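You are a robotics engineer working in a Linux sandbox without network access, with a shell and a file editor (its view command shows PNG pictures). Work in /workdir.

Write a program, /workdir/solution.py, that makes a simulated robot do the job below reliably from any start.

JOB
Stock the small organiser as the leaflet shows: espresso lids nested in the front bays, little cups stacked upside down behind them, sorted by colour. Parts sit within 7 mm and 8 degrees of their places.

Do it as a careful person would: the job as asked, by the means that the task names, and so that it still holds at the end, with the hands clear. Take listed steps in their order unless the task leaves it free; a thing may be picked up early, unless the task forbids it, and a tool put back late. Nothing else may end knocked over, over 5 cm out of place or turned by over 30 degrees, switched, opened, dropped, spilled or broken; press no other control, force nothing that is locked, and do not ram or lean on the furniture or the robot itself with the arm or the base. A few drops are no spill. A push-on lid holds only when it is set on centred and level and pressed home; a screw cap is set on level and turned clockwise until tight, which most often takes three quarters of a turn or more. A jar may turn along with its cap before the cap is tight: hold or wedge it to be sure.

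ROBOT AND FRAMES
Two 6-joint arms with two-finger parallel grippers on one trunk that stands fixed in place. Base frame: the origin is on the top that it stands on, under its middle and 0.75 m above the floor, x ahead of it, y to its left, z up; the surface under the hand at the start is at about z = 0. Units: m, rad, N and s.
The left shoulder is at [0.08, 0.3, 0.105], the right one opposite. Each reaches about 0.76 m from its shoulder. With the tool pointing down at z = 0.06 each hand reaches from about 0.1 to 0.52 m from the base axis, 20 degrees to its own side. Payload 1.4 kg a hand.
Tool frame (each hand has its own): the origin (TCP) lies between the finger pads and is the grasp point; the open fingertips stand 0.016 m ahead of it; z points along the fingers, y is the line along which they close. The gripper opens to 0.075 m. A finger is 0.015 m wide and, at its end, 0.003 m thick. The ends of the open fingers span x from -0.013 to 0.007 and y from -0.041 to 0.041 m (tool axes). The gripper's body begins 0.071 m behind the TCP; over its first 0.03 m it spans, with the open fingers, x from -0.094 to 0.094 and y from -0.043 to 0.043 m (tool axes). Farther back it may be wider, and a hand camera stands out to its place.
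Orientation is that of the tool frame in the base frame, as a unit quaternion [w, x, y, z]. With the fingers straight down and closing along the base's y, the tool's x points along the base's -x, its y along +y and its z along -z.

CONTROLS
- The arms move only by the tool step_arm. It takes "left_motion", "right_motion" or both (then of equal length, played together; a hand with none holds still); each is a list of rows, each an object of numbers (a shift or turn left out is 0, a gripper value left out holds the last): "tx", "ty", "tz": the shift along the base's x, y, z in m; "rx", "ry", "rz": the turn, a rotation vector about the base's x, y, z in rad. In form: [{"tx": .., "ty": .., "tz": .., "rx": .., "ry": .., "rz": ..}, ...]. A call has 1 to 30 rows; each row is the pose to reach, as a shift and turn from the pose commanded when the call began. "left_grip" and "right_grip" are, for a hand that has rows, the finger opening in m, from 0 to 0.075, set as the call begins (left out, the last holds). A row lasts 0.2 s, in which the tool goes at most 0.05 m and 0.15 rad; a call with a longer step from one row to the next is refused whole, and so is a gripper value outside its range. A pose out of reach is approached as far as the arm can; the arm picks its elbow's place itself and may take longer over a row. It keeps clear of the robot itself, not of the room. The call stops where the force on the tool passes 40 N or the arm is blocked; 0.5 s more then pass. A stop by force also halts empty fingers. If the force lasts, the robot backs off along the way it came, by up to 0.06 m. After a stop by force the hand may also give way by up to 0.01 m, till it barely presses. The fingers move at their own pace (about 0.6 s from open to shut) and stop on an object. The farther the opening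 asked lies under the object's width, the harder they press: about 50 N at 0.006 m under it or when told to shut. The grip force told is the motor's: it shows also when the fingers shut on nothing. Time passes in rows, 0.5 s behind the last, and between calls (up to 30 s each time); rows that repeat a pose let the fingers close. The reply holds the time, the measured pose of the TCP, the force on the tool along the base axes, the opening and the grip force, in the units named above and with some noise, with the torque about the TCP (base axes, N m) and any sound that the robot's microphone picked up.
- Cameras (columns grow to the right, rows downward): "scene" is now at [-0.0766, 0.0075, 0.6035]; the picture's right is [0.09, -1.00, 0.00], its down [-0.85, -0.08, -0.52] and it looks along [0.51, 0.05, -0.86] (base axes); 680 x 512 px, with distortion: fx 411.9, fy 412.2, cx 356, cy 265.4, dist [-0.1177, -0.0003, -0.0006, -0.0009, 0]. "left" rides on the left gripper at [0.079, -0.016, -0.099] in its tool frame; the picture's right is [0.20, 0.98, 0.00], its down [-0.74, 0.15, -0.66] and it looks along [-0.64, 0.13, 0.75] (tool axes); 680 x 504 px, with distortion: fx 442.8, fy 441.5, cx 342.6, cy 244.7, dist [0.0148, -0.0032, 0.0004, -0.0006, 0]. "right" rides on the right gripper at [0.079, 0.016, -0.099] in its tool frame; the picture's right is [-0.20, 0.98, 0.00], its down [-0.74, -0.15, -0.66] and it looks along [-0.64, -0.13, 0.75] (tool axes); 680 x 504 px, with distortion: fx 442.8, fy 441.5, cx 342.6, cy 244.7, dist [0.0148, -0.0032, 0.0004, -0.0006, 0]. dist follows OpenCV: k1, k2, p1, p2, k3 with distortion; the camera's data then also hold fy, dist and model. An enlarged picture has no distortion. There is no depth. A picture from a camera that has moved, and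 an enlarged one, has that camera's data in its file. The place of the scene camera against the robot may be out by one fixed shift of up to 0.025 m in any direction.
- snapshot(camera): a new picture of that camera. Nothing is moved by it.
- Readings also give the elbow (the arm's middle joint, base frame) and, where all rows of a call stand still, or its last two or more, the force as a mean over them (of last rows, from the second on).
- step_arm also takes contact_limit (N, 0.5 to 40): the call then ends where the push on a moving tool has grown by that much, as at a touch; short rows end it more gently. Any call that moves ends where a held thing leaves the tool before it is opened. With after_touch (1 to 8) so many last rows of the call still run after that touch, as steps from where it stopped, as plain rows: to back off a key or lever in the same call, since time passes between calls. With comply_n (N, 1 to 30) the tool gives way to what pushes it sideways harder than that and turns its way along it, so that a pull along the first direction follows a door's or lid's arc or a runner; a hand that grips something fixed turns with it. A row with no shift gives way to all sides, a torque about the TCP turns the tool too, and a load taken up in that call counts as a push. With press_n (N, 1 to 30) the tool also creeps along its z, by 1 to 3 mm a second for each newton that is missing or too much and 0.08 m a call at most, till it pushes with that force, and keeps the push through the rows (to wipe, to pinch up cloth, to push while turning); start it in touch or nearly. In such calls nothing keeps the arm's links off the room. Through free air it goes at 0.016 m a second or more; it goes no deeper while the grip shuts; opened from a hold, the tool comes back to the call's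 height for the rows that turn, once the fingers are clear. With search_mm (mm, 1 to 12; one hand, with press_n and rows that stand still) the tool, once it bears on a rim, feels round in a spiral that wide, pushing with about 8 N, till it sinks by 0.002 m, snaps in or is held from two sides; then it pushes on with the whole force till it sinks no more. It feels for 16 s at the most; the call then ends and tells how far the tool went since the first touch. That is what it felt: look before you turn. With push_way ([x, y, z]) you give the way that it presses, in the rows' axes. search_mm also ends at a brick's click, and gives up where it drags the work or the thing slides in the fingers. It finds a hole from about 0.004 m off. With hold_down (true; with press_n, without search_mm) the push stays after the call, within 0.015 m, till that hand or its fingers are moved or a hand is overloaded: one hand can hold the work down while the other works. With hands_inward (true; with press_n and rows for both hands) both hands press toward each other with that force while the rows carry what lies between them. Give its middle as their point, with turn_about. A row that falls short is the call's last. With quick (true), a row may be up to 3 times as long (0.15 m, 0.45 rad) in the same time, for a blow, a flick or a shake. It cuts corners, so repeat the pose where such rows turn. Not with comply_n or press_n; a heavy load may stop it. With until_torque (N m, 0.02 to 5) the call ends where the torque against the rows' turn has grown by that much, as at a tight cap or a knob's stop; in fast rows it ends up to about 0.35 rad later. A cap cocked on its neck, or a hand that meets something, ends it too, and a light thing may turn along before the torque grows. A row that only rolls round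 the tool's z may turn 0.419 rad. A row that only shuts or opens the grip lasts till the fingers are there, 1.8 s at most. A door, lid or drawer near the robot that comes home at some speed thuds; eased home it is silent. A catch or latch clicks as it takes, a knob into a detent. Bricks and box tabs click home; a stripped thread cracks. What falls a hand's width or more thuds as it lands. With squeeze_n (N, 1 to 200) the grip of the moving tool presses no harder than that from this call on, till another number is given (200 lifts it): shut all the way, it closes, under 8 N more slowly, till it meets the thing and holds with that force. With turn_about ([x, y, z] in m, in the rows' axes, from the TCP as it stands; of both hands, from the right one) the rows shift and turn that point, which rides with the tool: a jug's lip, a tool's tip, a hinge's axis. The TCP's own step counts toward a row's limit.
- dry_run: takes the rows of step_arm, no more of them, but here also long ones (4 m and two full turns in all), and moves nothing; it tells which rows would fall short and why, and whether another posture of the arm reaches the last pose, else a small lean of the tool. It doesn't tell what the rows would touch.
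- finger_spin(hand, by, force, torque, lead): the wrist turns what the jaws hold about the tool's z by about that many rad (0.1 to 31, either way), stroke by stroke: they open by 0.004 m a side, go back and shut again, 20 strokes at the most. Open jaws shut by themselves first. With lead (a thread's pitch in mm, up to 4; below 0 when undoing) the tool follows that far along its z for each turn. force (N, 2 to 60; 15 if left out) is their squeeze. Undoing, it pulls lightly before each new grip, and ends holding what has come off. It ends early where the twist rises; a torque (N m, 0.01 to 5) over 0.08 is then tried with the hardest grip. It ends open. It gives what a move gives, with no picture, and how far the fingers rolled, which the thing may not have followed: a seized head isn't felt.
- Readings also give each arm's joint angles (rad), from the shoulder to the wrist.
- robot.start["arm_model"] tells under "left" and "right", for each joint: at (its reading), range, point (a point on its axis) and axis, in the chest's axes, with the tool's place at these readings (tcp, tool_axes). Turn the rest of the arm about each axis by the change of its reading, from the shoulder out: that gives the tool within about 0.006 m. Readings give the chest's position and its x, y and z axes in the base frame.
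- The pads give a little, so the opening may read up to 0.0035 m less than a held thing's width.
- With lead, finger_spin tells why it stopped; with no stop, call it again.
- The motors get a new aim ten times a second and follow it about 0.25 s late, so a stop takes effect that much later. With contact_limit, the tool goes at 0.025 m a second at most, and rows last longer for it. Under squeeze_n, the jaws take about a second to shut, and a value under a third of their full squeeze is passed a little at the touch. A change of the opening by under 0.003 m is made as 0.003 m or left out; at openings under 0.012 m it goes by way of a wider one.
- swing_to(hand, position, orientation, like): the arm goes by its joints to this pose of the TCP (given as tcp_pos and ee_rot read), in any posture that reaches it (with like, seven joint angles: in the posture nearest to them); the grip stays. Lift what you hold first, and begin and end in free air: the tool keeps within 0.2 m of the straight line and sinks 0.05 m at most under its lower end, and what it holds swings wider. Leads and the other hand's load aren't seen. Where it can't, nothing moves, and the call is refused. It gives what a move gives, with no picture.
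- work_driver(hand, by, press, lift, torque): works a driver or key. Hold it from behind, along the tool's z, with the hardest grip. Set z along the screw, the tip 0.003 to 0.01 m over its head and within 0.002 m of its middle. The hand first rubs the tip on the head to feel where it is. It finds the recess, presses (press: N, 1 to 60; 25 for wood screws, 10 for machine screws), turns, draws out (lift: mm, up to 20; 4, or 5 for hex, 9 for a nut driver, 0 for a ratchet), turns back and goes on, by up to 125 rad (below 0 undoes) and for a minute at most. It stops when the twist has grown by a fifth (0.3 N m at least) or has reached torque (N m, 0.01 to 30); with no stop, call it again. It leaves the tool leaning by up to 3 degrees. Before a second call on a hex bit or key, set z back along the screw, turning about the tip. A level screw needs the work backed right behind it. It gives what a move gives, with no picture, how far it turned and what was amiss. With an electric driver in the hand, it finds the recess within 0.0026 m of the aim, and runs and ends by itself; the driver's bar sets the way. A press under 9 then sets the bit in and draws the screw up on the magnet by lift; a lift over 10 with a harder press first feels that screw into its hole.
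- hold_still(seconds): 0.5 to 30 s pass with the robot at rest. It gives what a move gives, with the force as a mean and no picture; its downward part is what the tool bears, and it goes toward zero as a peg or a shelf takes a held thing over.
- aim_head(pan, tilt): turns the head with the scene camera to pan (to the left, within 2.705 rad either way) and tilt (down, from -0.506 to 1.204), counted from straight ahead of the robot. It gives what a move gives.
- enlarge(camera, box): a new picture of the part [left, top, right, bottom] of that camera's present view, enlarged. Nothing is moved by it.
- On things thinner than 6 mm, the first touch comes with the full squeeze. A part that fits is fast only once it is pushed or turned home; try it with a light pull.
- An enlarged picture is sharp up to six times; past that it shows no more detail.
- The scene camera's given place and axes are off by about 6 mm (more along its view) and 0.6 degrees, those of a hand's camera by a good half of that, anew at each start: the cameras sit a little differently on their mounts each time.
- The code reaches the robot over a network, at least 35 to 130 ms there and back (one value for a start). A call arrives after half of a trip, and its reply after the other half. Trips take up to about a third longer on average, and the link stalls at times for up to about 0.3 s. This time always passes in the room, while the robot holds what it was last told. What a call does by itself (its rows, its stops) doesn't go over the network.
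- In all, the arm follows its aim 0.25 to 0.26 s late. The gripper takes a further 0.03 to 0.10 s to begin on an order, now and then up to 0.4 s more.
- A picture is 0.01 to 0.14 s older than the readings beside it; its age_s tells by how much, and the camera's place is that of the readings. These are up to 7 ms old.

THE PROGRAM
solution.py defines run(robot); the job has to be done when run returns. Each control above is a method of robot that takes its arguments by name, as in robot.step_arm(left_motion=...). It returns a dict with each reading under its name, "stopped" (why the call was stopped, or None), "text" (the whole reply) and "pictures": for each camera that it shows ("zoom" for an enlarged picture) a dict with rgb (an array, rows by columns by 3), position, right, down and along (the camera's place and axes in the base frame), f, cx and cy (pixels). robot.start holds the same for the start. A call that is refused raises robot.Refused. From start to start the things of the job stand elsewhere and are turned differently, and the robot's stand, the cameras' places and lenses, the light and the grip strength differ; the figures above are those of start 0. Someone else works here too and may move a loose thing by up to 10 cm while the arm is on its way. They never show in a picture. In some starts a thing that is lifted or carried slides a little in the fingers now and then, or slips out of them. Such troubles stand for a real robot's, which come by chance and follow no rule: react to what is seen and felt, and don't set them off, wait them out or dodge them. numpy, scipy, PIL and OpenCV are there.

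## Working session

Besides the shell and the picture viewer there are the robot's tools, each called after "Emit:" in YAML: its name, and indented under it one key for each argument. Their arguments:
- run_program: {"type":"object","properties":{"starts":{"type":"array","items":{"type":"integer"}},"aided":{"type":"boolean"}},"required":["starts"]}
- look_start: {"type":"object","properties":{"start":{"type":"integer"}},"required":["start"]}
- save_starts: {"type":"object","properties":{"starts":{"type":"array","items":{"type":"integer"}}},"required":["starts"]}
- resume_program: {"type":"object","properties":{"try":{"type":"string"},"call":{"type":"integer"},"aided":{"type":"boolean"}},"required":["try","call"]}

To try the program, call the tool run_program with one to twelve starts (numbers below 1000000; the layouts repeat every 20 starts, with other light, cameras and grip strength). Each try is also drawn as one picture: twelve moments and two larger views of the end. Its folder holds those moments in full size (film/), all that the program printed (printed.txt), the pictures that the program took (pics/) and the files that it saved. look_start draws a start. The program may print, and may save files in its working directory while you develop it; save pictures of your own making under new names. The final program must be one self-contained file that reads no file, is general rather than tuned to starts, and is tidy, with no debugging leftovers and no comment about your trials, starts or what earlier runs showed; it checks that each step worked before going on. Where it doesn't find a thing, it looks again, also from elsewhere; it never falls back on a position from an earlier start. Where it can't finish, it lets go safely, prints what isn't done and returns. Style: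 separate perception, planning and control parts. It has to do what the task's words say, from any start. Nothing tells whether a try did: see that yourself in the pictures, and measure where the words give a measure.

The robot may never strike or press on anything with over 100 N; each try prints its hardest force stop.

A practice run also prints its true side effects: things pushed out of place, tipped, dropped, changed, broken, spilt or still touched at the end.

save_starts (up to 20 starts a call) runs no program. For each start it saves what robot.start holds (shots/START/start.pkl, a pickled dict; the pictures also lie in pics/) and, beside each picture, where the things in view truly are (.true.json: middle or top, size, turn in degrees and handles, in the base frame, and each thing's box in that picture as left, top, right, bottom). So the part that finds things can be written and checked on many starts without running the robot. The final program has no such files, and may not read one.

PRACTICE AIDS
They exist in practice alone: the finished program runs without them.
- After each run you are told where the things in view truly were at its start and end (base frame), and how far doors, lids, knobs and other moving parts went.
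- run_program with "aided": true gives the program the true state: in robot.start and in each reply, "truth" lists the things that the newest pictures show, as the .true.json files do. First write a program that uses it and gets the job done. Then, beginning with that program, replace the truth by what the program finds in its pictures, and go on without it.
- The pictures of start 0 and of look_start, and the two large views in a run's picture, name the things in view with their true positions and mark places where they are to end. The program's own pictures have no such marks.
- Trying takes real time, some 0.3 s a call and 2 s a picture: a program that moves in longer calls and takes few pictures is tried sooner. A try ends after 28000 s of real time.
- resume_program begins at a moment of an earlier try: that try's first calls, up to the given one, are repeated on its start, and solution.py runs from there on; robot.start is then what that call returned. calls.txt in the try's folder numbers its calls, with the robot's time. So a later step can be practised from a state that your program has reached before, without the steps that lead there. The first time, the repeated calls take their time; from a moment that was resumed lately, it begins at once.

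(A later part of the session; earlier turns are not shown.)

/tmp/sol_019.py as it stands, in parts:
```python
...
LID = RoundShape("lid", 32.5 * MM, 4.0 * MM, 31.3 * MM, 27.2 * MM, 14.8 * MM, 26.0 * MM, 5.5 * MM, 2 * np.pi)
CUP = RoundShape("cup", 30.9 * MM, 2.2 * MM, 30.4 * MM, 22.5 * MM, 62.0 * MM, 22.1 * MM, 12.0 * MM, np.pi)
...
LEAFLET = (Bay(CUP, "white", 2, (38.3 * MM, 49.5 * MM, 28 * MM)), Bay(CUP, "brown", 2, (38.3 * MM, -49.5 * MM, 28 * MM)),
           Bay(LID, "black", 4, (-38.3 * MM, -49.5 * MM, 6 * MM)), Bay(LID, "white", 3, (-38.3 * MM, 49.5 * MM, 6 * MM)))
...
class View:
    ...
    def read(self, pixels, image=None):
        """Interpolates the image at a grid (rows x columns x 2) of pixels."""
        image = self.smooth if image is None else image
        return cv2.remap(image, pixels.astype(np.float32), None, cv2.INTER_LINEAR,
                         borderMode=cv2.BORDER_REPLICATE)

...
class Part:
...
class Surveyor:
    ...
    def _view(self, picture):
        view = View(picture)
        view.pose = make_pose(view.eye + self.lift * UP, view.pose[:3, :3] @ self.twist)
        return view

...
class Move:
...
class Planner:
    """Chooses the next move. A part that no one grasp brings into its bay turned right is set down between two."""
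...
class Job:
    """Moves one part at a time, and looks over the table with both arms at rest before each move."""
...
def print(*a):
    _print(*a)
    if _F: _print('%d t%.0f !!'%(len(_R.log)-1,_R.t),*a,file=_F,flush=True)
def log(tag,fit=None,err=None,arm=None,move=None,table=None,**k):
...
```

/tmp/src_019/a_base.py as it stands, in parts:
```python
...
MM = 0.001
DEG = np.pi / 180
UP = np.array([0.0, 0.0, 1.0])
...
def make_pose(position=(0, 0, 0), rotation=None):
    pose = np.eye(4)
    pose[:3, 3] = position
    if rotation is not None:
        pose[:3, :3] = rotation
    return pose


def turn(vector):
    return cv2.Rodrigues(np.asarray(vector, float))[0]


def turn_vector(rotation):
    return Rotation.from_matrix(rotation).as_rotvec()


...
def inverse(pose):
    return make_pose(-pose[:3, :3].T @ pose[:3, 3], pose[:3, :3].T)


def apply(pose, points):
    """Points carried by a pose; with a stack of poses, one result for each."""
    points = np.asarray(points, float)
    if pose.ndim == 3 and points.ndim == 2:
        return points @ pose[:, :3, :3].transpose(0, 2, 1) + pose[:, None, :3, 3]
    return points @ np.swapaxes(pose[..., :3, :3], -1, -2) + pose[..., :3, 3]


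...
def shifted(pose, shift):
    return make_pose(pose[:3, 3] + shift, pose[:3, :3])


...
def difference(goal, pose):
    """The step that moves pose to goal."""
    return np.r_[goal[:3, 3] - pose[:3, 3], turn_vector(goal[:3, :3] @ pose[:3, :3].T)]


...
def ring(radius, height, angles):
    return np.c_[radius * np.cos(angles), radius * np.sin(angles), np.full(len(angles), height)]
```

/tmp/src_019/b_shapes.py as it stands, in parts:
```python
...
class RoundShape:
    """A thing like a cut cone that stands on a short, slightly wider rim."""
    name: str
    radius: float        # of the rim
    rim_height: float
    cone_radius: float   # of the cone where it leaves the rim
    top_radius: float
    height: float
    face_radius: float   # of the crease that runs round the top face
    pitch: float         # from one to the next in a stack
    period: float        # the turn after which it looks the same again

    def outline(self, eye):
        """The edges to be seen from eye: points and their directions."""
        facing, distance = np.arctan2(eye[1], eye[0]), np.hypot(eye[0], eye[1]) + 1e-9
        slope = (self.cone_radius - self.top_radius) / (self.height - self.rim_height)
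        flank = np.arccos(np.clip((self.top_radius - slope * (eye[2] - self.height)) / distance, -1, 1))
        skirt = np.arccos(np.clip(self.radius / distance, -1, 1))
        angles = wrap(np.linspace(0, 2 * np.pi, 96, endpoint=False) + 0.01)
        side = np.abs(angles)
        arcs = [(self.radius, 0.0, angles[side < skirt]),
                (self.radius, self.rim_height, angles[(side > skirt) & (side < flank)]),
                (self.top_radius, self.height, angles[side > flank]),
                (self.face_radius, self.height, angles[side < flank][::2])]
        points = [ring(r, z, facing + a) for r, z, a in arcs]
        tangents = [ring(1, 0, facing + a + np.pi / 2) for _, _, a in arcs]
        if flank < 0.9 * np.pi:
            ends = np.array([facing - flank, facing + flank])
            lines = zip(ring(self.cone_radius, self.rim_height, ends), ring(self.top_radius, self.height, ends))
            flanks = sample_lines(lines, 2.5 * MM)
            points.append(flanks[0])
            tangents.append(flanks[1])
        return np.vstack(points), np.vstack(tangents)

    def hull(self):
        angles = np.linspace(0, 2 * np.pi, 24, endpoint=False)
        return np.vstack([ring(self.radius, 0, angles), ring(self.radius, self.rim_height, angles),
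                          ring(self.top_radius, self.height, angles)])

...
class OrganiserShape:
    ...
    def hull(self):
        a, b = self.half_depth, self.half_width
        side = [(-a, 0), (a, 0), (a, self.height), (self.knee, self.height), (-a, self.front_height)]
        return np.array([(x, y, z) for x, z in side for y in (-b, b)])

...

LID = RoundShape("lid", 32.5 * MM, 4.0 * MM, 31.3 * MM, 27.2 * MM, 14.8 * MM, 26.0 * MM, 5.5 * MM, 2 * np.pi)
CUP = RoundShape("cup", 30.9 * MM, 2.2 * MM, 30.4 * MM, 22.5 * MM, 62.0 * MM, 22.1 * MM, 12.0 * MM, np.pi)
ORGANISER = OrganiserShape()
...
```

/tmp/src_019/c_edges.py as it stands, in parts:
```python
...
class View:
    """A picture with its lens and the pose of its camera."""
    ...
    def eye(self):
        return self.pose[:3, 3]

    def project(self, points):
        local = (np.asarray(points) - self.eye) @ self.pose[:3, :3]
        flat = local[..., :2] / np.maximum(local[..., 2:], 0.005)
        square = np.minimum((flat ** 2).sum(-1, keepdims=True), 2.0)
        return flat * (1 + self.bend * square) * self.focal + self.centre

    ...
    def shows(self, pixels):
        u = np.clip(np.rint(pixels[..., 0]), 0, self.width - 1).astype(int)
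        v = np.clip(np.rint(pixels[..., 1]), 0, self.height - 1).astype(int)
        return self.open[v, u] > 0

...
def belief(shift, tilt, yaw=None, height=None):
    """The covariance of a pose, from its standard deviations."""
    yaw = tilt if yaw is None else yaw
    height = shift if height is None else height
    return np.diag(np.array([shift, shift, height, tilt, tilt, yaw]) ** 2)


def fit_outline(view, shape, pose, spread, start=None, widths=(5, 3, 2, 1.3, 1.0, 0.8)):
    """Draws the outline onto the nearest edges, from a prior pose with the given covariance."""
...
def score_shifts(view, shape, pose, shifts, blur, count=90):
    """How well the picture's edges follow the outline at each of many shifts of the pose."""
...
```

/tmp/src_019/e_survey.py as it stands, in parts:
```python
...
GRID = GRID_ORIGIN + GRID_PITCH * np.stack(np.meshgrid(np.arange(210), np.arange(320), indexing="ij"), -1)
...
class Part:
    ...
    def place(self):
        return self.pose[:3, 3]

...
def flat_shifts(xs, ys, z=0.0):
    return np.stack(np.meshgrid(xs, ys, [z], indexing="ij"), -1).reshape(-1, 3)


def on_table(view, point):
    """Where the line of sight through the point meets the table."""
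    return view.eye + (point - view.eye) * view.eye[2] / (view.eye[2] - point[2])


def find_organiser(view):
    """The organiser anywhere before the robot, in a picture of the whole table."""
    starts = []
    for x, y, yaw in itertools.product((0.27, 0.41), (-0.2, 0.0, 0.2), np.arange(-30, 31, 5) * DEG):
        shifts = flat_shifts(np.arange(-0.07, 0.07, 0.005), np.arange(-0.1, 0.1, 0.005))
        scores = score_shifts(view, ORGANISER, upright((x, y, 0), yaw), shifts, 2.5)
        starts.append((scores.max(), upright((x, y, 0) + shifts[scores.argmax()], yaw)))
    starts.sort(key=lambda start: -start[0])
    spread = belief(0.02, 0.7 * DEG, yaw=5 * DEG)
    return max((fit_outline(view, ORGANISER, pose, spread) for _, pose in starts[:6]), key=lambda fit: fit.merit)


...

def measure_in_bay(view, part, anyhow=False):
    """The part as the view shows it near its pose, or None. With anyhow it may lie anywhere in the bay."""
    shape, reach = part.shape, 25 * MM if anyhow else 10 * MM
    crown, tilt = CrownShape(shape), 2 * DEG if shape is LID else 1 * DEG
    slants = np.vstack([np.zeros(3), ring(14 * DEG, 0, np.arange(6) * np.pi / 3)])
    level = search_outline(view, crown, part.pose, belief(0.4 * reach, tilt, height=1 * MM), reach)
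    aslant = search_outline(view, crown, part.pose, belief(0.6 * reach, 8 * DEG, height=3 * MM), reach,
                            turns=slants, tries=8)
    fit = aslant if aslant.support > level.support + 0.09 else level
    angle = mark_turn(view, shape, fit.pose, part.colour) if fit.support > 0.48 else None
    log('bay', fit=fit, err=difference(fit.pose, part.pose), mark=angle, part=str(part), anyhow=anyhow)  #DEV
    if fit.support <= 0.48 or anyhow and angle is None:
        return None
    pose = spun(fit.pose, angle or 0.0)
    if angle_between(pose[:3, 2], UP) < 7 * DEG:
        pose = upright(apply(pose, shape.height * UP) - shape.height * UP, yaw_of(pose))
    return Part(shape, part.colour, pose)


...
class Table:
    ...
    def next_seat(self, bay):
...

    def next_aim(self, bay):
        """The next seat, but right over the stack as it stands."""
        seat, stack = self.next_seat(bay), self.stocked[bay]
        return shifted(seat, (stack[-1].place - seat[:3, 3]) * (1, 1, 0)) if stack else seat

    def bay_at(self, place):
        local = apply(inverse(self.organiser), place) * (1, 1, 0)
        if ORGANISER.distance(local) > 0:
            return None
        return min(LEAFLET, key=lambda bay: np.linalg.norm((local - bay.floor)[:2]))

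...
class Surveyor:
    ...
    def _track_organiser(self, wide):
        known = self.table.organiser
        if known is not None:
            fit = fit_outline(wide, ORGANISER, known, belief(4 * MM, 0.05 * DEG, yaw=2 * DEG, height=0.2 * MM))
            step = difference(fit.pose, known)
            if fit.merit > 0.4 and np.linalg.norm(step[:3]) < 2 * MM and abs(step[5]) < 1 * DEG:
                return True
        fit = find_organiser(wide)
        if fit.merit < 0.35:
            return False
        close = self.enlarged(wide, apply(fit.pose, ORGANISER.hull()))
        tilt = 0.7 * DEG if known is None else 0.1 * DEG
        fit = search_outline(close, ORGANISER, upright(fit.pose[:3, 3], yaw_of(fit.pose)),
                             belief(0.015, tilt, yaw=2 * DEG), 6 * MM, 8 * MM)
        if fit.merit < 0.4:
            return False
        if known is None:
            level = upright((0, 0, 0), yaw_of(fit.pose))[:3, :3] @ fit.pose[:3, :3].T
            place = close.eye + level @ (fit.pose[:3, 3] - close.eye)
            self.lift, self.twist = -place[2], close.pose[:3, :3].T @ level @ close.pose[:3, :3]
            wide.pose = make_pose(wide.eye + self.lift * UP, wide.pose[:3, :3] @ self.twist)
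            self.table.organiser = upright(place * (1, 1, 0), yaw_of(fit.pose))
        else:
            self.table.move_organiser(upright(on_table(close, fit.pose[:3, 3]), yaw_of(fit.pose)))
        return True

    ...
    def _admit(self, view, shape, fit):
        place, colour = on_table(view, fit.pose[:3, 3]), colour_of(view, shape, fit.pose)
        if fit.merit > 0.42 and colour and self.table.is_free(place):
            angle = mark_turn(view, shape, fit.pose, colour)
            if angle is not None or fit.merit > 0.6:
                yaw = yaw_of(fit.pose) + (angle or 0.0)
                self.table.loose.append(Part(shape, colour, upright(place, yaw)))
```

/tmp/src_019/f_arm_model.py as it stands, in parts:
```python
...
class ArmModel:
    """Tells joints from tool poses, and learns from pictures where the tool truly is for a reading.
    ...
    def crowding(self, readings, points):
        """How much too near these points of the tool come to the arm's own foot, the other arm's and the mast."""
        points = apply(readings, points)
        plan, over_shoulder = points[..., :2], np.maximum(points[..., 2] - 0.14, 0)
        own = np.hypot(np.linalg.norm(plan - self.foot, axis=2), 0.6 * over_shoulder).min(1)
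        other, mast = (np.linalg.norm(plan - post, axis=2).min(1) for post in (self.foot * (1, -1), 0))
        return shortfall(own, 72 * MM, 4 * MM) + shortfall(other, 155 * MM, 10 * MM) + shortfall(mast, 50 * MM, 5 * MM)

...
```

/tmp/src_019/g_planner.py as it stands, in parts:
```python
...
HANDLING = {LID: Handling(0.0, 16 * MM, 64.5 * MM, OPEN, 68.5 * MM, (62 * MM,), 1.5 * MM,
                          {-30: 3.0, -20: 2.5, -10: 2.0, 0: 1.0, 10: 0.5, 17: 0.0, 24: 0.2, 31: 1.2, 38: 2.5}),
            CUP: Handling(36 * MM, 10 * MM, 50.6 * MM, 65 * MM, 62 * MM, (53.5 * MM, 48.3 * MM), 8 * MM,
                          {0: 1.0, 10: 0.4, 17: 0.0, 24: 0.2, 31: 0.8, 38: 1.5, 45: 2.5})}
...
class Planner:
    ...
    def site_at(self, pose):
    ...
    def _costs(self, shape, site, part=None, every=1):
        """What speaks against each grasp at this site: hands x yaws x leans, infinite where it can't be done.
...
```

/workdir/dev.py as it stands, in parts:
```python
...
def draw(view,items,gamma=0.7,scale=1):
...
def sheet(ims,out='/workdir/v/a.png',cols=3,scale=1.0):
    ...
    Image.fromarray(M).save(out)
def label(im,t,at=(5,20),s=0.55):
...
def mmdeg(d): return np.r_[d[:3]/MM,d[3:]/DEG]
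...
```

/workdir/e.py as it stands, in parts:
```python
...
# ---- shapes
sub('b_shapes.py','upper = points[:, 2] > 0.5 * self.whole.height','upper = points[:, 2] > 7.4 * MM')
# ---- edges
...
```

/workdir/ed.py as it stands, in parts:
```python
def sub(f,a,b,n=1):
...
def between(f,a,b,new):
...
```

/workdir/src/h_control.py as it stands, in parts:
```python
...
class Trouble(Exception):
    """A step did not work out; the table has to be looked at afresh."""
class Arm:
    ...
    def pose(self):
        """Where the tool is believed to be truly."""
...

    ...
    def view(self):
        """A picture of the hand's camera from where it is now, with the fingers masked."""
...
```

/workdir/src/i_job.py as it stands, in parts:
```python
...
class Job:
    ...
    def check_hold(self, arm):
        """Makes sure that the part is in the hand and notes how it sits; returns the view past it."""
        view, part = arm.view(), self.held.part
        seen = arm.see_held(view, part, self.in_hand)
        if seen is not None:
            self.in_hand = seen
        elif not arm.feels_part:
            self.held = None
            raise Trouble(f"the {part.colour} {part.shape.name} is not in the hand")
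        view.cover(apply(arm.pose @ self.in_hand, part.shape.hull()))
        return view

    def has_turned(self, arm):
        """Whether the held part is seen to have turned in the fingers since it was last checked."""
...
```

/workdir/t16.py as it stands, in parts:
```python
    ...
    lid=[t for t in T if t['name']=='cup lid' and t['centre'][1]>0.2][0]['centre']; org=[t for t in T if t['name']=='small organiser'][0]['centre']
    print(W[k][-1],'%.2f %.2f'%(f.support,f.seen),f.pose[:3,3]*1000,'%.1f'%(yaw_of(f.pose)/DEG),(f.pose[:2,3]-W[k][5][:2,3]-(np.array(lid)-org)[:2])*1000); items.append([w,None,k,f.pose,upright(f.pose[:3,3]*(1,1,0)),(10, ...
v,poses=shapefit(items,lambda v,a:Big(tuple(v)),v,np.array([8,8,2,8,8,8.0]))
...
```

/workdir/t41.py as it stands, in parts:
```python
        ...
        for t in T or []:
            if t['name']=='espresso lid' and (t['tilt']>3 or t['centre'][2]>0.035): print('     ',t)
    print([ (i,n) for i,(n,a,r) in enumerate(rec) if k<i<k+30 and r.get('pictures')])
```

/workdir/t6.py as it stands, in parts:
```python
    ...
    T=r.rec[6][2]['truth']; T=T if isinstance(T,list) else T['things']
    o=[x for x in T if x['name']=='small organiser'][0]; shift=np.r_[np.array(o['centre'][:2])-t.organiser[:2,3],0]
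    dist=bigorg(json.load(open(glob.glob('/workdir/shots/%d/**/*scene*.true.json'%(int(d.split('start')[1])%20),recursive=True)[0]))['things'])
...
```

```bash
cd /workdir; export OMP_NUM_THREADS=1; cat > state.py <<'E'
# state.py solution run call... : replays a run with the program that made it; dumps the Job's state before those calls' successors
import sys,pickle,glob,os
src=open(sys.argv[1]).read(); os.makedirs('/tmp/rp',exist_ok=True); d=sys.argv[2]; calls=sorted(map(int,sys.argv[3:]))
G={'__name__':'__main__'}; exec(src,G); J=[]
_i=G['Job'].__init__
def init(s,r): J.append(s); _i(s,r)
G['Job'].__init__=init
def dump(k,rec):
    j=J[0]; t=j.table; P=lambda p:(p.shape.name,p.colour,p.pose)
    wide=[(i,r['pictures']['scene']) for i,(n,a,r) in enumerate(rec[:k+1]) if n=='snapshot' and a['camera']=='scene']
    S=dict(organiser=t.organiser,fixtures=list(t.fixtures.values()),loose=[P(p) for p in t.loose],stocked=[[P(p) for p in t.stocked[b]] for b in G['LEAFLET']],clutter=t.clutter,
      aim=j.surveyor.aim,lift=j.surveyor.lift,twist=j.surveyor.twist,wide=wide[-1][1],start=rec[0][2],arms={h:(a.model.errors,a.model.spread,a.mount) for h,a in j.arms.items()},
      away=j.away and j.away.name,held=j.held and (j.held.hand,P(j.held.part),j.held.grasp),in_hand=j.in_hand,way_out=j.way_out,reply=rec[k][2])
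    pickle.dump(S,open(f'/workdir/runs/{d}/state{k}.pkl','wb')); print('dumped',k,wide[-1][0],flush=True)
class Replay:
    class Refused(Exception): pass
    def __init__(s,d):
        s.rec=pickle.load(open(f'/workdir/runs/{d}/log.pkl','rb')); s.start=s.rec[0][2]; s.k=0
    def __getattr__(s,n):
        def g(**a):
            if s.k in calls: dump(s.k,s.rec)
            s.k+=1
            if s.k>calls[-1] or s.k>=len(s.rec) or s.rec[s.k][0]!=n: raise SystemExit('end of log %d'%s.k)
            return s.rec[s.k][2]
        return g
G['Rec'].save=lambda s:0; os.chdir('/tmp/rp')
try: G['run'](Replay(d))
except SystemExit as e: print(e)
E
cat > restore.py <<'E'


def restore(robot,S):
    """dev: a Job in a dumped state"""
    now=robot.start; robot.start=S['start']; job=Job(robot); robot.start=now
    SH={'lid':LID,'cup':CUP}; P=lambda p:Part(SH[p[0]],p[1],p[2]); t=job.table
    t.organiser,t.clutter=S['organiser'],S['clutter']; t.fixtures=dict(zip(t.fixtures,S['fixtures'])); t.loose=[P(p) for p in S['loose']]
    t.stocked={b:[P(p) for p in ps] for b,ps in zip(LEAFLET,S['stocked'])}
    s=job.surveyor; s.aim,s.lift,s.twist=S['aim'],S['lift'],S['twist']; s.before=s._view(S['wide'])
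    for h,a in job.arms.items(): a.model.errors,a.model.spread,a.mount=S['arms'][h]; a.state=now; a.mount_measured=True
    job.uncalibrated=[]; job.away=S['away'] and job.arms[S['away']]; job.in_hand=S['in_hand']; job.way_out=S['way_out']
    job.held=S['held'] and Move(S['held'][0],P(S['held'][1]),S['held'][2],None,0)
    job.planner=Planner(t,{h:a.model for h,a in job.arms.items()},job.failures)
    return job
E
(python state.py /tmp/sol_019.py 019_start61 637 | tail -2) & (python state.py /tmp/sol_019.py 019_start49 459 461| tail -3; python state.py /tmp/sol_019.py 019_start53 199 201 | tail -3) ; wait; sed -n '/^4[56][0-9] /p' runs/019_start49/dev.txt | cut -c1-150; grep -n "" runs/019_start49/calls.txt | sed -n '455,470p'; grep -n "" runs/019_start53/calls.txt | sed -n '197,208p'
```

```text
Drawing back again, because the white lid is not in the hand.
dumped 461 445
end of log 462
dumped 637 636
end of log 638
Drawing back again, because the black lid is not in the hand.
dumped 201 186
end of log 202
452 t749 locate s0.64 v1.00 [-1.7 -0.9  1.5 -0.1  0.4 -0. ] {'again': True}
452 t749 mark mark 1
453 t750 down [  0.6   0.9 -10.4   0.3   0.2   0.4] gap 74.5/0.0 Fz 0.6
454 t751 down [ 0.3 -0.5 -0.5 -0.1  0.2 -0.2] gap 74.5/0.0 Fz 0.3
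456 t753 grip [-0.6 -0.9  0.5 -0.   0.2 -0.1] gap 64.0/13.5 Fz 0.7
458 t754 held s0.70 v0.91 [ 3.3 -0.6 -0.6  0.2 -0.3 -4. ] gap 64.0/14.3 Fz -2.4 mark -4
459 t759 STOP gap 61.5/0.0 Fz 1.2 {'stop': 'stopped in row 8 (left hand): the held thing left the tool; the commanded pose is now the measured one'}
459 t759 !! Trying again, because the left arm stopped: stopped in row 8 (left hand): the held thing left the tool; the commanded pose is now the meas
460 t759 held? s0.27 v0.82 [-3.4 -6.3  9.1  3.4 -0.6 -0. ] gap 61.5/0.0 Fz 1.2 mark None
460 t759 !! Drawing back again, because the white lid is not in the hand.
464 t766 insp s0.77 v1.00 [-0. -0. -0. -0. -0. -0.]
455:455 752.1 s step_arm
456:456 753.1 s step_arm
457:457 754.4 s step_arm
458:458 754.5 s snapshot
459:459 758.6 s step_arm
460:460 758.7 s snapshot
461:461 764.5 s step_arm
462:462 765.5 s step_arm
463:463 765.6 s snapshot
464:464 765.9 s enlarge
465:465 770.9 s enlarge
466:466 771.2 s enlarge
467:467 771.5 s enlarge
468:468 772.3 s enlarge
469:469 772.7 s enlarge
470:470 774.3 s aim_head
197:197 305.0 s step_arm
198:198 305.0 s snapshot
199:199 309.1 s step_arm
200:200 309.1 s snapshot
201:201 314.6 s step_arm
202:202 315.3 s step_arm
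203:203 315.4 s snapshot
204:204 315.5 s enlarge
205:205 319.7 s enlarge
206:206 320.1 s enlarge
207:207 320.3 s enlarge
208:208 320.7 s enlarge
```

```bash
cd /workdir; export OMP_NUM_THREADS=1; cat > t47.py <<'E'
from dev import *
exec(open('restore.py').read())
S=pickle.load(open('runs/019_start61/state637.pkl','rb'))
class R: start=S['reply']
job=restore(R(),S); P=job.planner; part=job.table.loose[-1]; print([str(p) for p in job.table.loose])
part=[p for p in job.table.loose if p.place[1]>0.2][0]; part.pose[:3,:3]=np.eye(3)
m=job.arms['left'].model; print(m.errors[10:13]/MM); 
def show():
    c=P._costs(LID,P.site_at(part.pose),part)[0]
    ys=list(range(-18,19,2)); print('   ',*['%4d'%(y*5) for y in ys])
    for j,l in enumerate(HANDLING[LID].leans): print('%3d'%l,*['%4.0f'%min(c[y,j],999) for y in ys])
show()
old=ArmModel.crowding
ArmModel.crowding=lambda s,r,p: old(s,r,p[(p[:,0]<0.04)|(p[:,1]*s.side<=0)]); show()
ArmModel.crowding=lambda s,r,p: 0; show()
E
python t47.py
```

```text
['white lid at (0.177, 0.291)']
[18.   -1.09  7.4 ]
     -90  -80  -70  -60  -50  -40  -30  -20  -10    0   10   20   30   40   50   60   70   80   90
-30    9    7    9   10    8    5    4    9  999  999  999  999  999  999  999  999  999  999  999
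-20   35    6   15   40  999  999  999   42  999  999  999  999  999  999  999  999  999  999  999
-10  999   50   18   37  999  999  999  999  999  999  999  999  999  999  999  999  999  999  999
  0  999  999   98   73  999  999  999  999  999  999  999  999  999  999   87  999  999  999  999
 10  999  999  999  999  999  999  999  999  999  999  999  999  999  999  999  999  999  999  999
 17  999  999  999  999  999  999  999  999  999  999  999  999  999  999  999  999  999  999  999
 24  999  999  999  999  999  999  999  999  999  999  999  999  999  999  999  999  999  999  999
 31  999  999  999  999  999  999  999  999  999  999  999  999  999  999  999  999  999  999  999
 38  999  999  999  999  999  999  999  999  999  999  999  999  999  999  999  999  999  999  999
     -90  -80  -70  -60  -50  -40  -30  -20  -10    0   10   20   30   40   50   60   70   80   90
-30    9    7    9   10    8    5    4    9  999  999  999  999  999  999  999  999  999  999  999
-20   35    6   15   40  999  999  999   42  999  999  999  999  999  999  999  999  999  999  999
-10  999   50   18   37  999  999  999  999  999  999  999  999  999  999  999  999  999  999  999
  0  999  999   98   73  999  999  999  999  999  999  999  999  999  999   87  999  999  999  999
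 10  999  999  999  999  999  999  999  999  999  999  999  999  999  999  999  999  999  999  999
 17  999  999  999  999  999  999  999  999  999  999  999  999  999  999  999  999  999  999  999
 24  999  999  999  999  999  999  999  999  999  999  999  999  999  999  999  999  999  999  999
 31  999  999  999  999  999  999  999  999  999  999  999  999  999  999  999  999  999  999  999
 38  999  999  999  999  999  999  999  999  999  999  999  999  999  999  999  999  999  999  999
     -90  -80  -70  -60  -50  -40  -30  -20  -10    0   10   20   30   40   50   60   70   80   90
-30    7    3    3    4    4    4    4    9  999  999  999  999  999  999  999  999  999  999  999
-20   25    5    3   12  999  999  999   25  999  999  999  999  999  999  999  999  999  999  999
-10  999   26    8   10  999  999  999  999  999  999  999  999  999  999  999  999  999  999  999
  0  999  999   42   27  999  999  999  999  999  999  999  999  999  999   46  999  999  999  999
 10  999  999  999  999  999  999  999  999  999  999  999  999  999  999  999  999  999  999  999
 17  999  999  999  999  999  999  999  999  999  999  999  999  999  999  999  999  999  999  999
 24  999  999  999  999  999  999  999  999  999  999  999  999  999  999  999  999  999  999  999
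 31  999  999  999  999  999  999  999  999  999  999  999  999  999  999  999  999  999  999  999
 38  999  999  999  999  999  999  999  999  999  999  999  999  999  999  999  999  999  999  999
```

```bash
cd /workdir; export OMP_NUM_THREADS=1; cat > e1.py <<'E'
from ed import *
sub('f_arm_model.py','''        points = apply(readings, points)
        plan,''','''        points = apply(readings, points[(points[:, 0] < 40 * MM) | (self.side * points[:, 1] <= 0)])
        plan,''')
sub('f_arm_model.py','''        """How much too near these points of the tool come to the arm's own foot, the other arm's and the mast."""''','''        """How much too near these points of the tool come to the arm's own foot, the other arm's and the mast.

        Of the points for the camera, only those on the side where this hand has it count.
        """''')
sub('b_shapes.py','''    pitch: float         # from one to the next in a stack
''','''    pitch: float         # from one to the next in a stack
    play: float          # how far beside the one below it still drops into place
''')
sub('b_shapes.py','''LID = RoundShape("lid", 32.5 * MM, 4.0 * MM, 31.3 * MM, 27.2 * MM, 14.8 * MM, 26.0 * MM, 5.5 * MM, 2 * np.pi)
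CUP = RoundShape("cup", 30.9 * MM, 2.2 * MM, 30.4 * MM, 22.5 * MM, 62.0 * MM, 22.1 * MM, 12.0 * MM, np.pi)''',
'''LID = RoundShape("lid", *np.array([32.5, 4.0, 31.3, 27.2, 14.8, 26.0, 5.5, 1.0]) * MM, period=2 * np.pi)
CUP = RoundShape("cup", *np.array([30.9, 2.2, 30.4, 22.5, 62.0, 22.1, 12.0, 3.0]) * MM, period=np.pi)''')
between('e_survey.py','    def next_aim(','    def bay_at(','''    def next_aim(self, bay):
        """The next seat, but near enough to the stack as it stands for a part to drop into place."""
        seat, stack = self.next_seat(bay), self.stocked[bay]
        aside = (stack[-1].place - seat[:3, 3]) * (1, 1, 0) if stack else np.zeros(3)
        return shifted(seat, aside * (1 - bay.shape.play / max(np.linalg.norm(aside), bay.shape.play)))

''')
sub('i_job.py','''            raise Trouble(f"the {part.colour} {part.shape.name} is not in the hand")
''','''            raise Trouble(f"the {part.colour} {part.shape.name} is not in the hand")
        if np.linalg.norm(turn_vector((self.in_hand @ self.held.grasp)[:3, :3])) > 9 * DEG:
            self.held.grasp, self.aim = inverse(self.in_hand), None
            raise Trouble(f"the {part.colour} {part.shape.name} has slid in the fingers")
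''')
E
python e1.py; python pv.py 019_start49 2 1 0.7 464 465; cp v/a.png v/b.png; python pv.py 019_start53 2 1 0.7 204 205
```

```text
(no output)
```

View /workdir/v/b.png

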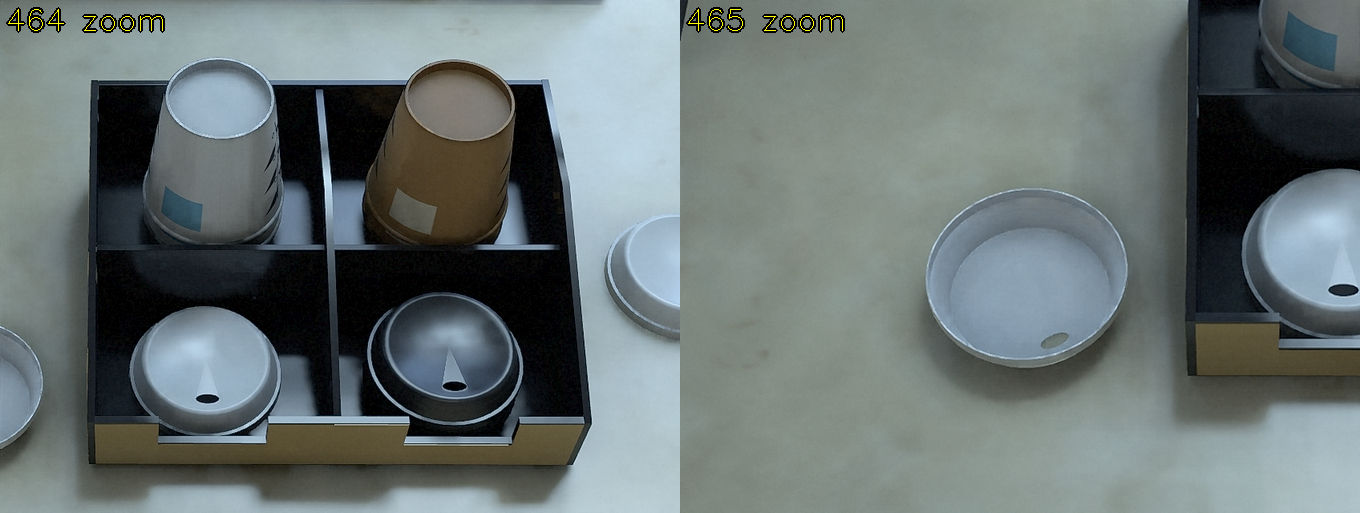

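View /workdir/v/a.png

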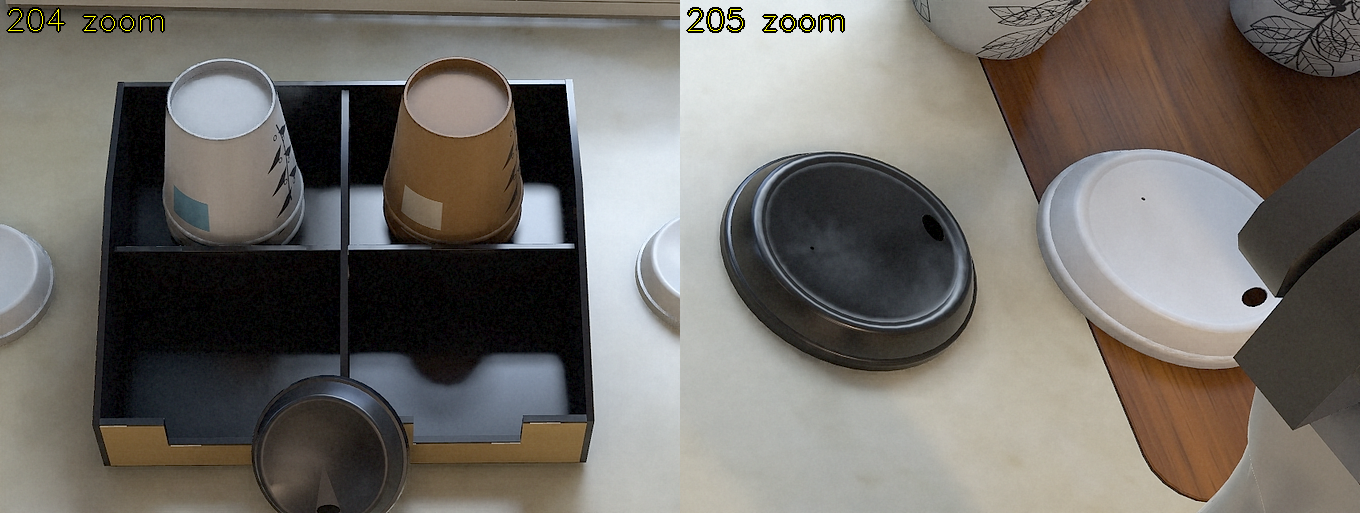

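```bash
cd /workdir; export OMP_NUM_THREADS=1; cat > t48.py <<'E'
from dev import *
def change(before,now):
    pts=np.dstack([GRID,np.zeros(GRID.shape[:2])])
    a,b=(v.read(v.project(pts),np.log(cv2.GaussianBlur(v.rgb,(0,0),1.2)+20)) for v in (before,now))
    shown=before.shows(before.project(pts))&now.shows(now.project(pts))
    d=b-a; d=np.abs(d-np.median(d[shown],0)).mean(2)*shown
    return d, ndimage.gaussian_filter(np.minimum(d,0.12),4)
ims=[]
for run,pairs in (('019_start49',[(445,463),(445,None)]),('019_start53',[(186,203)]),('019_start54',[(-2,-1),(-6,-5)]),('019_start58',[(-2,-1)])):
    rec=pickle.load(open(f'runs/{run}/log.pkl','rb')); W=[i for i,(n,a,r) in enumerate(rec) if n=='snapshot' and a['camera']=='scene']
    aims={}; aim=None
    for i,(n,a,r) in enumerate(rec):
        if n=='aim_head': aim=(a['pan'],a['tilt'])
        aims[i]=aim
    for i,j in pairs:
        if i<0: i,j=W[i],W[j]
        if j is None: j=[w for w in W if aims[w]==aims[i]][-1]
        A,B=(View(rec[k][2]['pictures']['scene']) for k in (i,j))
        d,s=change(A,B); pk=np.argwhere((s>=ndimage.maximum_filter(s,15))&(s>0.012)); pk=sorted(pk,key=lambda p:-s[tuple(p)])
        print(run,i,j,mmdeg(difference(A.pose,B.pose)),np.median(s),[((GRID[tuple(p)]/MM).round().tolist(),round(float(s[tuple(p)]),3)) for p in pk[:8]])
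        ims.append(np.repeat(np.clip(d[::-1,::-1,None]*1500,0,255).astype(np.uint8),3,2))
sheet(ims,cols=3,scale=1.4)
E
python t48.py
```

```text
019_start49 445 463 [0. 0. 0. 0. 0. 0.] 0.0056463922 [([296.0, 60.0], 0.112), ([364.0, 68.0], 0.112), ([380.0, 636.0], 0.051), ([304.0, 500.0], 0.043), ([168.0, 520.0], 0.035), ([240.0, 480.0], 0.03), ([468.0, 428.0], 0.027), ([604.0, 412.0], 0.023)]
019_start49 445 708 [-0.2   0.   -0.2   0.    0.09 -0.01] 0.010287093 [([300.0, 56.0], 0.112), ([364.0, 72.0], 0.112), ([352.0, -260.0], 0.096), ([344.0, -48.0], 0.091), ([284.0, -156.0], 0.059), ([692.0, 412.0], 0.058), ([380.0, 636.0], 0.056), ([488.0, 484.0], 0.055)]
019_start53 186 203 [0. 0. 0. 0. 0. 0.] 0.0080321 [([256.0, 192.0], 0.118), ([244.0, 28.0], 0.117), ([156.0, 520.0], 0.092), ([284.0, 520.0], 0.071), ([340.0, 636.0], 0.07), ([220.0, 600.0], 0.039), ([72.0, 368.0], 0.036), ([476.0, 420.0], 0.03)]
019_start54 451 478 [0. 0. 0. 0. 0. 0.] 0.008459833 [([160.0, 0.0], 0.101), ([344.0, 76.0], 0.089), ([336.0, -616.0], 0.084), ([288.0, -508.0], 0.063), ([208.0, -492.0], 0.06), ([592.0, 520.0], 0.047), ([536.0, 456.0], 0.042), ([480.0, 540.0], 0.041)]
019_start54 356 382 [ 0.  0.  0. -0.  0.  0.] 0.00821989 [([316.0, 68.0], 0.116), ([356.0, 180.0], 0.114), ([316.0, 620.0], 0.079), ([404.0, 636.0], 0.054), ([548.0, 476.0], 0.049), ([480.0, 520.0], 0.048), ([580.0, 604.0], 0.039), ([356.0, 540.0], 0.038)]
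019_start58 406 431 [ 0.  0.  0. -0. -0. -0.] 0.0065814406 [([336.0, 188.0], 0.113), ([332.0, 72.0], 0.072), ([144.0, -512.0], 0.055), ([216.0, -508.0], 0.05), ([456.0, 600.0], 0.043), ([88.0, 544.0], 0.041), ([252.0, 580.0], 0.038), ([272.0, 636.0], 0.037)]
```

View /workdir/v/a.png

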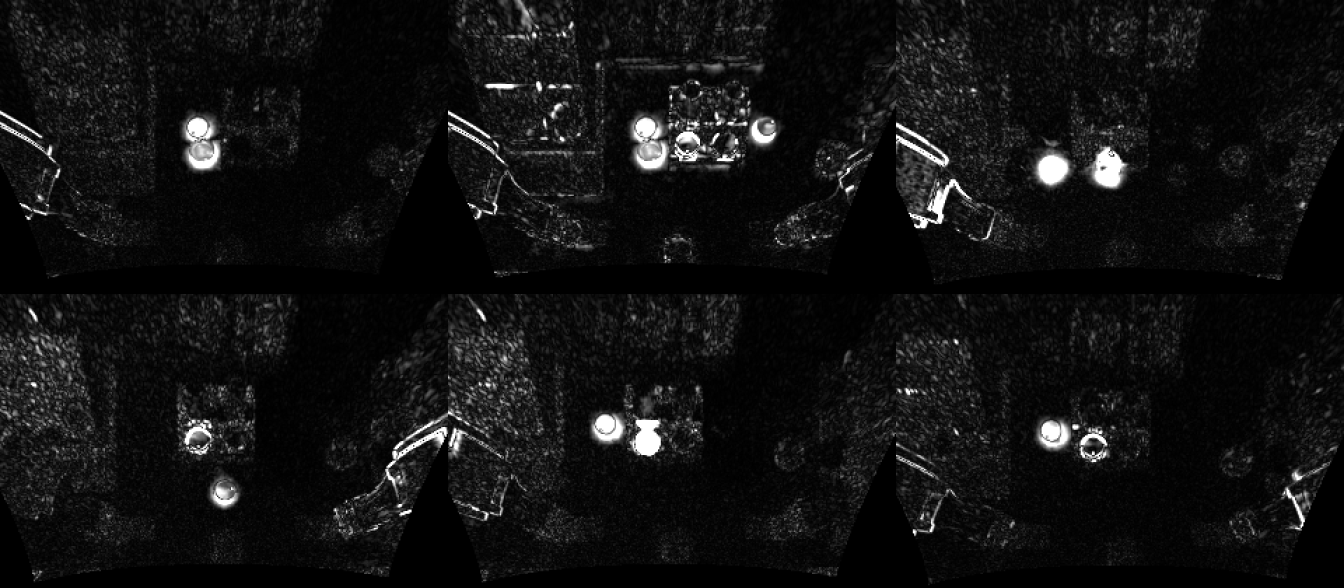

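```bash
cd /workdir; export OMP_NUM_THREADS=1; cat > e1.py <<'E'
from ed import *
between('b_shapes.py','''        arcs = [(self.radius, 0.0, angles[side < skirt]),''','''            ends = np.array''','''        if eye[2] > 0:
            arcs = [(self.radius, 0.0, angles[side < skirt]),
                    (self.radius, self.rim_height, angles[(side > skirt) & (side < flank)]),
                    (self.top_radius, self.height, angles[side > flank]),
                    (self.face_radius, self.height, angles[side < flank][::2])]
        else:
            floor = ring(self.face_radius, self.height, facing + angles)
            at_mouth = floor + (eye - floor) * self.height / (self.height - eye[2])
            arcs = [(self.radius, 0.0, angles),
                    (self.radius, self.rim_height, angles[(side > flank) & (side < skirt)]),
                    (self.top_radius, self.height, angles[side < flank]),
                    (self.face_radius, self.height, angles[np.linalg.norm(at_mouth, axis=1) < self.cone_radius][::2])]
        points = [ring(r, z, facing + a) for r, z, a in arcs]
        tangents = [ring(1, 0, facing + a + np.pi / 2) for _, _, a in arcs]
        if 0.1 * np.pi < flank < 0.9 * np.pi:
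''')
sub('b_shapes.py','"""A thing like a cut cone that stands on a short, slightly wider rim."""','"""A hollow thing like a cut cone that stands on the short, slightly wider rim of its mouth."""')
sub('e_survey.py','''def measure_in_bay(''','''def changed_spots(before, now):
    """The points of the table before which the picture has changed over a part's width, the likeliest first."""
    floor = np.dstack([GRID, np.zeros(GRID.shape[:2])])
    old, new = (view.read(view.project(floor), np.log(view.smooth + 20)) for view in (before, now))
    shown = now.shows(now.project(floor)) & (np.abs(GRID[..., 1]) < 0.46)
    change = np.abs(new - old - np.median((new - old)[shown], 0)).mean(2) * shown
    change = ndimage.gaussian_filter(np.minimum(change, 0.12), 4)
    peaks = (change >= ndimage.maximum_filter(change, 15)) & (change > 0.045)
    return floor[peaks][np.argsort(-change[peaks])]


def at_height(view, point, height):
    """Where the line of sight through the point has this height."""
    return view.eye + (point - view.eye) * (view.eye[2] - height) / (view.eye[2] - point[2])


def find_anyhow(view, shape, spot, levels):
    """The best fit of a part before this spot that lies in any way, with its lowest point at about one of the levels."""
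    middle, steps, starts = shape.height / 2 * UP, np.arange(-0.033, 0.034, 0.003), []
    count = 200
    for index in range(count):
        rotation = turn(index * 2.4 * UP) @ turn((0, np.arccos(1 - 2 * index / (count - 1)), 0))
        sag = ((middle - shape.hull()) @ rotation[2]).max()
        for level in levels:
            pose = make_pose(at_height(view, spot, level + sag) - rotation @ middle, rotation)
            scores = score_shifts(view, shape, pose, flat_shifts(steps, steps), 4, 60)
            starts.append((scores.max(), shifted(pose, flat_shifts(steps, steps)[scores.argmax()])))
    starts.sort(key=lambda start: -start[0])
    spread = belief(10 * MM, 10 * DEG, height=6 * MM)
    return max((fit_outline(view, shape, pose, spread) for _, pose in starts[:40]), key=lambda fit: fit.merit)


def measure_in_bay(''')
between('e_survey.py','def on_table(','def find_organiser','')
s=open('src/e_survey.py').read()
i=s.index('def at_height('); j=s.index('def find_anyhow(')
f=s[i:j]; s=s[:i]+s[j:]; s=s.replace('def find_organiser(',f+'def find_organiser(')
s=s.replace('on_table(close, fit.pose[:3, 3])','at_height(close, fit.pose[:3, 3], 0)').replace('on_table(view, fit.pose[:3, 3])','at_height(view, fit.pose[:3, 3], 0)')
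open('src/e_survey.py','w').write(s)
E
python e1.py; cat > t49.py <<'E'
from dev import *
import time
exec(open('restore.py').read())
ims=[]
for run,sk,w,zs in (('019_start49',461,463,(465,464)),('019_start53',201,203,(204,))):
    S=pickle.load(open(f'runs/{run}/state{sk}.pkl','rb')); rec=pickle.load(open(f'runs/{run}/log.pkl','rb'))
    class R: start=S['reply']
    job=restore(R(),S); s=job.surveyor; wide=s._view(rec[w][2]['pictures']['scene'])
    spots=changed_spots(s.before,wide); print(spots/MM)
    print([ (t['centre'],t['tilt']) for t in rec[w][2]['truth'] if t['name']=='espresso lid' and t['tilt']>3], job.table.organiser[:3,3],[t['centre'] for t in rec[w][2]['truth'] if t['name']=='small organiser'])
    v=s._view(rec[zs[0]][2]['pictures']['zoom'])
    for spot in spots[:2]:
        for shape in (LID,CUP):
            t=time.time(); f=find_anyhow(v,shape,spot,(0,)); 
            print(shape.name,'%.2f %.2f'%(f.support,f.seen),apply(f.pose,shape.height/2*UP)/MM,'tilt %.0f low %.1f'%(np.arccos(f.pose[2,2])/DEG,apply(f.pose,shape.hull())[:,2].min()/MM),'%.1fs'%(time.time()-t))
            if f.merit>0.3: ims.append(label(draw(v,[(shape,f.pose)]),'%.2f'%f.merit))
sheet(ims,cols=3,scale=0.65)
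E
python t49.py
```

```text
[[288.  64.   0.]
 [356.  76.   0.]]
[([0.284, 0.078, 0.008], 180)] [ 0.34 -0.09  0.  ] [[0.332, -0.075, 0.033]]
lid 0.81 1.00 [294.74  64.62   6.85] tilt 179 low -0.9 2.7s
cup 0.60 1.00 [280.79  65.47  34.32] tilt 34 low -8.6 2.7s
lid 0.21 1.00 [311.52  71.76  28.25] tilt 59 low -3.4 2.3s
cup 0.51 1.00 [303.19  66.44  29.04] tilt 114 low -4.1 2.6s
[[252. 188.   0.]
 [244.  24.   0.]]
[([0.242, 0.032, 0.028], 44)] [0.34 0.02 0.  ] [[0.332, 0.025, 0.033]]
lid 0.20 0.76 [268.67 143.56  30.49] tilt 83 low -2.6 2.2s
cup 0.39 0.60 [264.05 153.88  31.2 ] tilt 101 low 3.3 2.1s
lid 0.80 0.76 [251.52  26.96  20.84] tilt 42 low -6.2 1.9s
cup 0.64 0.76 [231.17  25.13  56.38] tilt 32 low 13.8 2.0s
```

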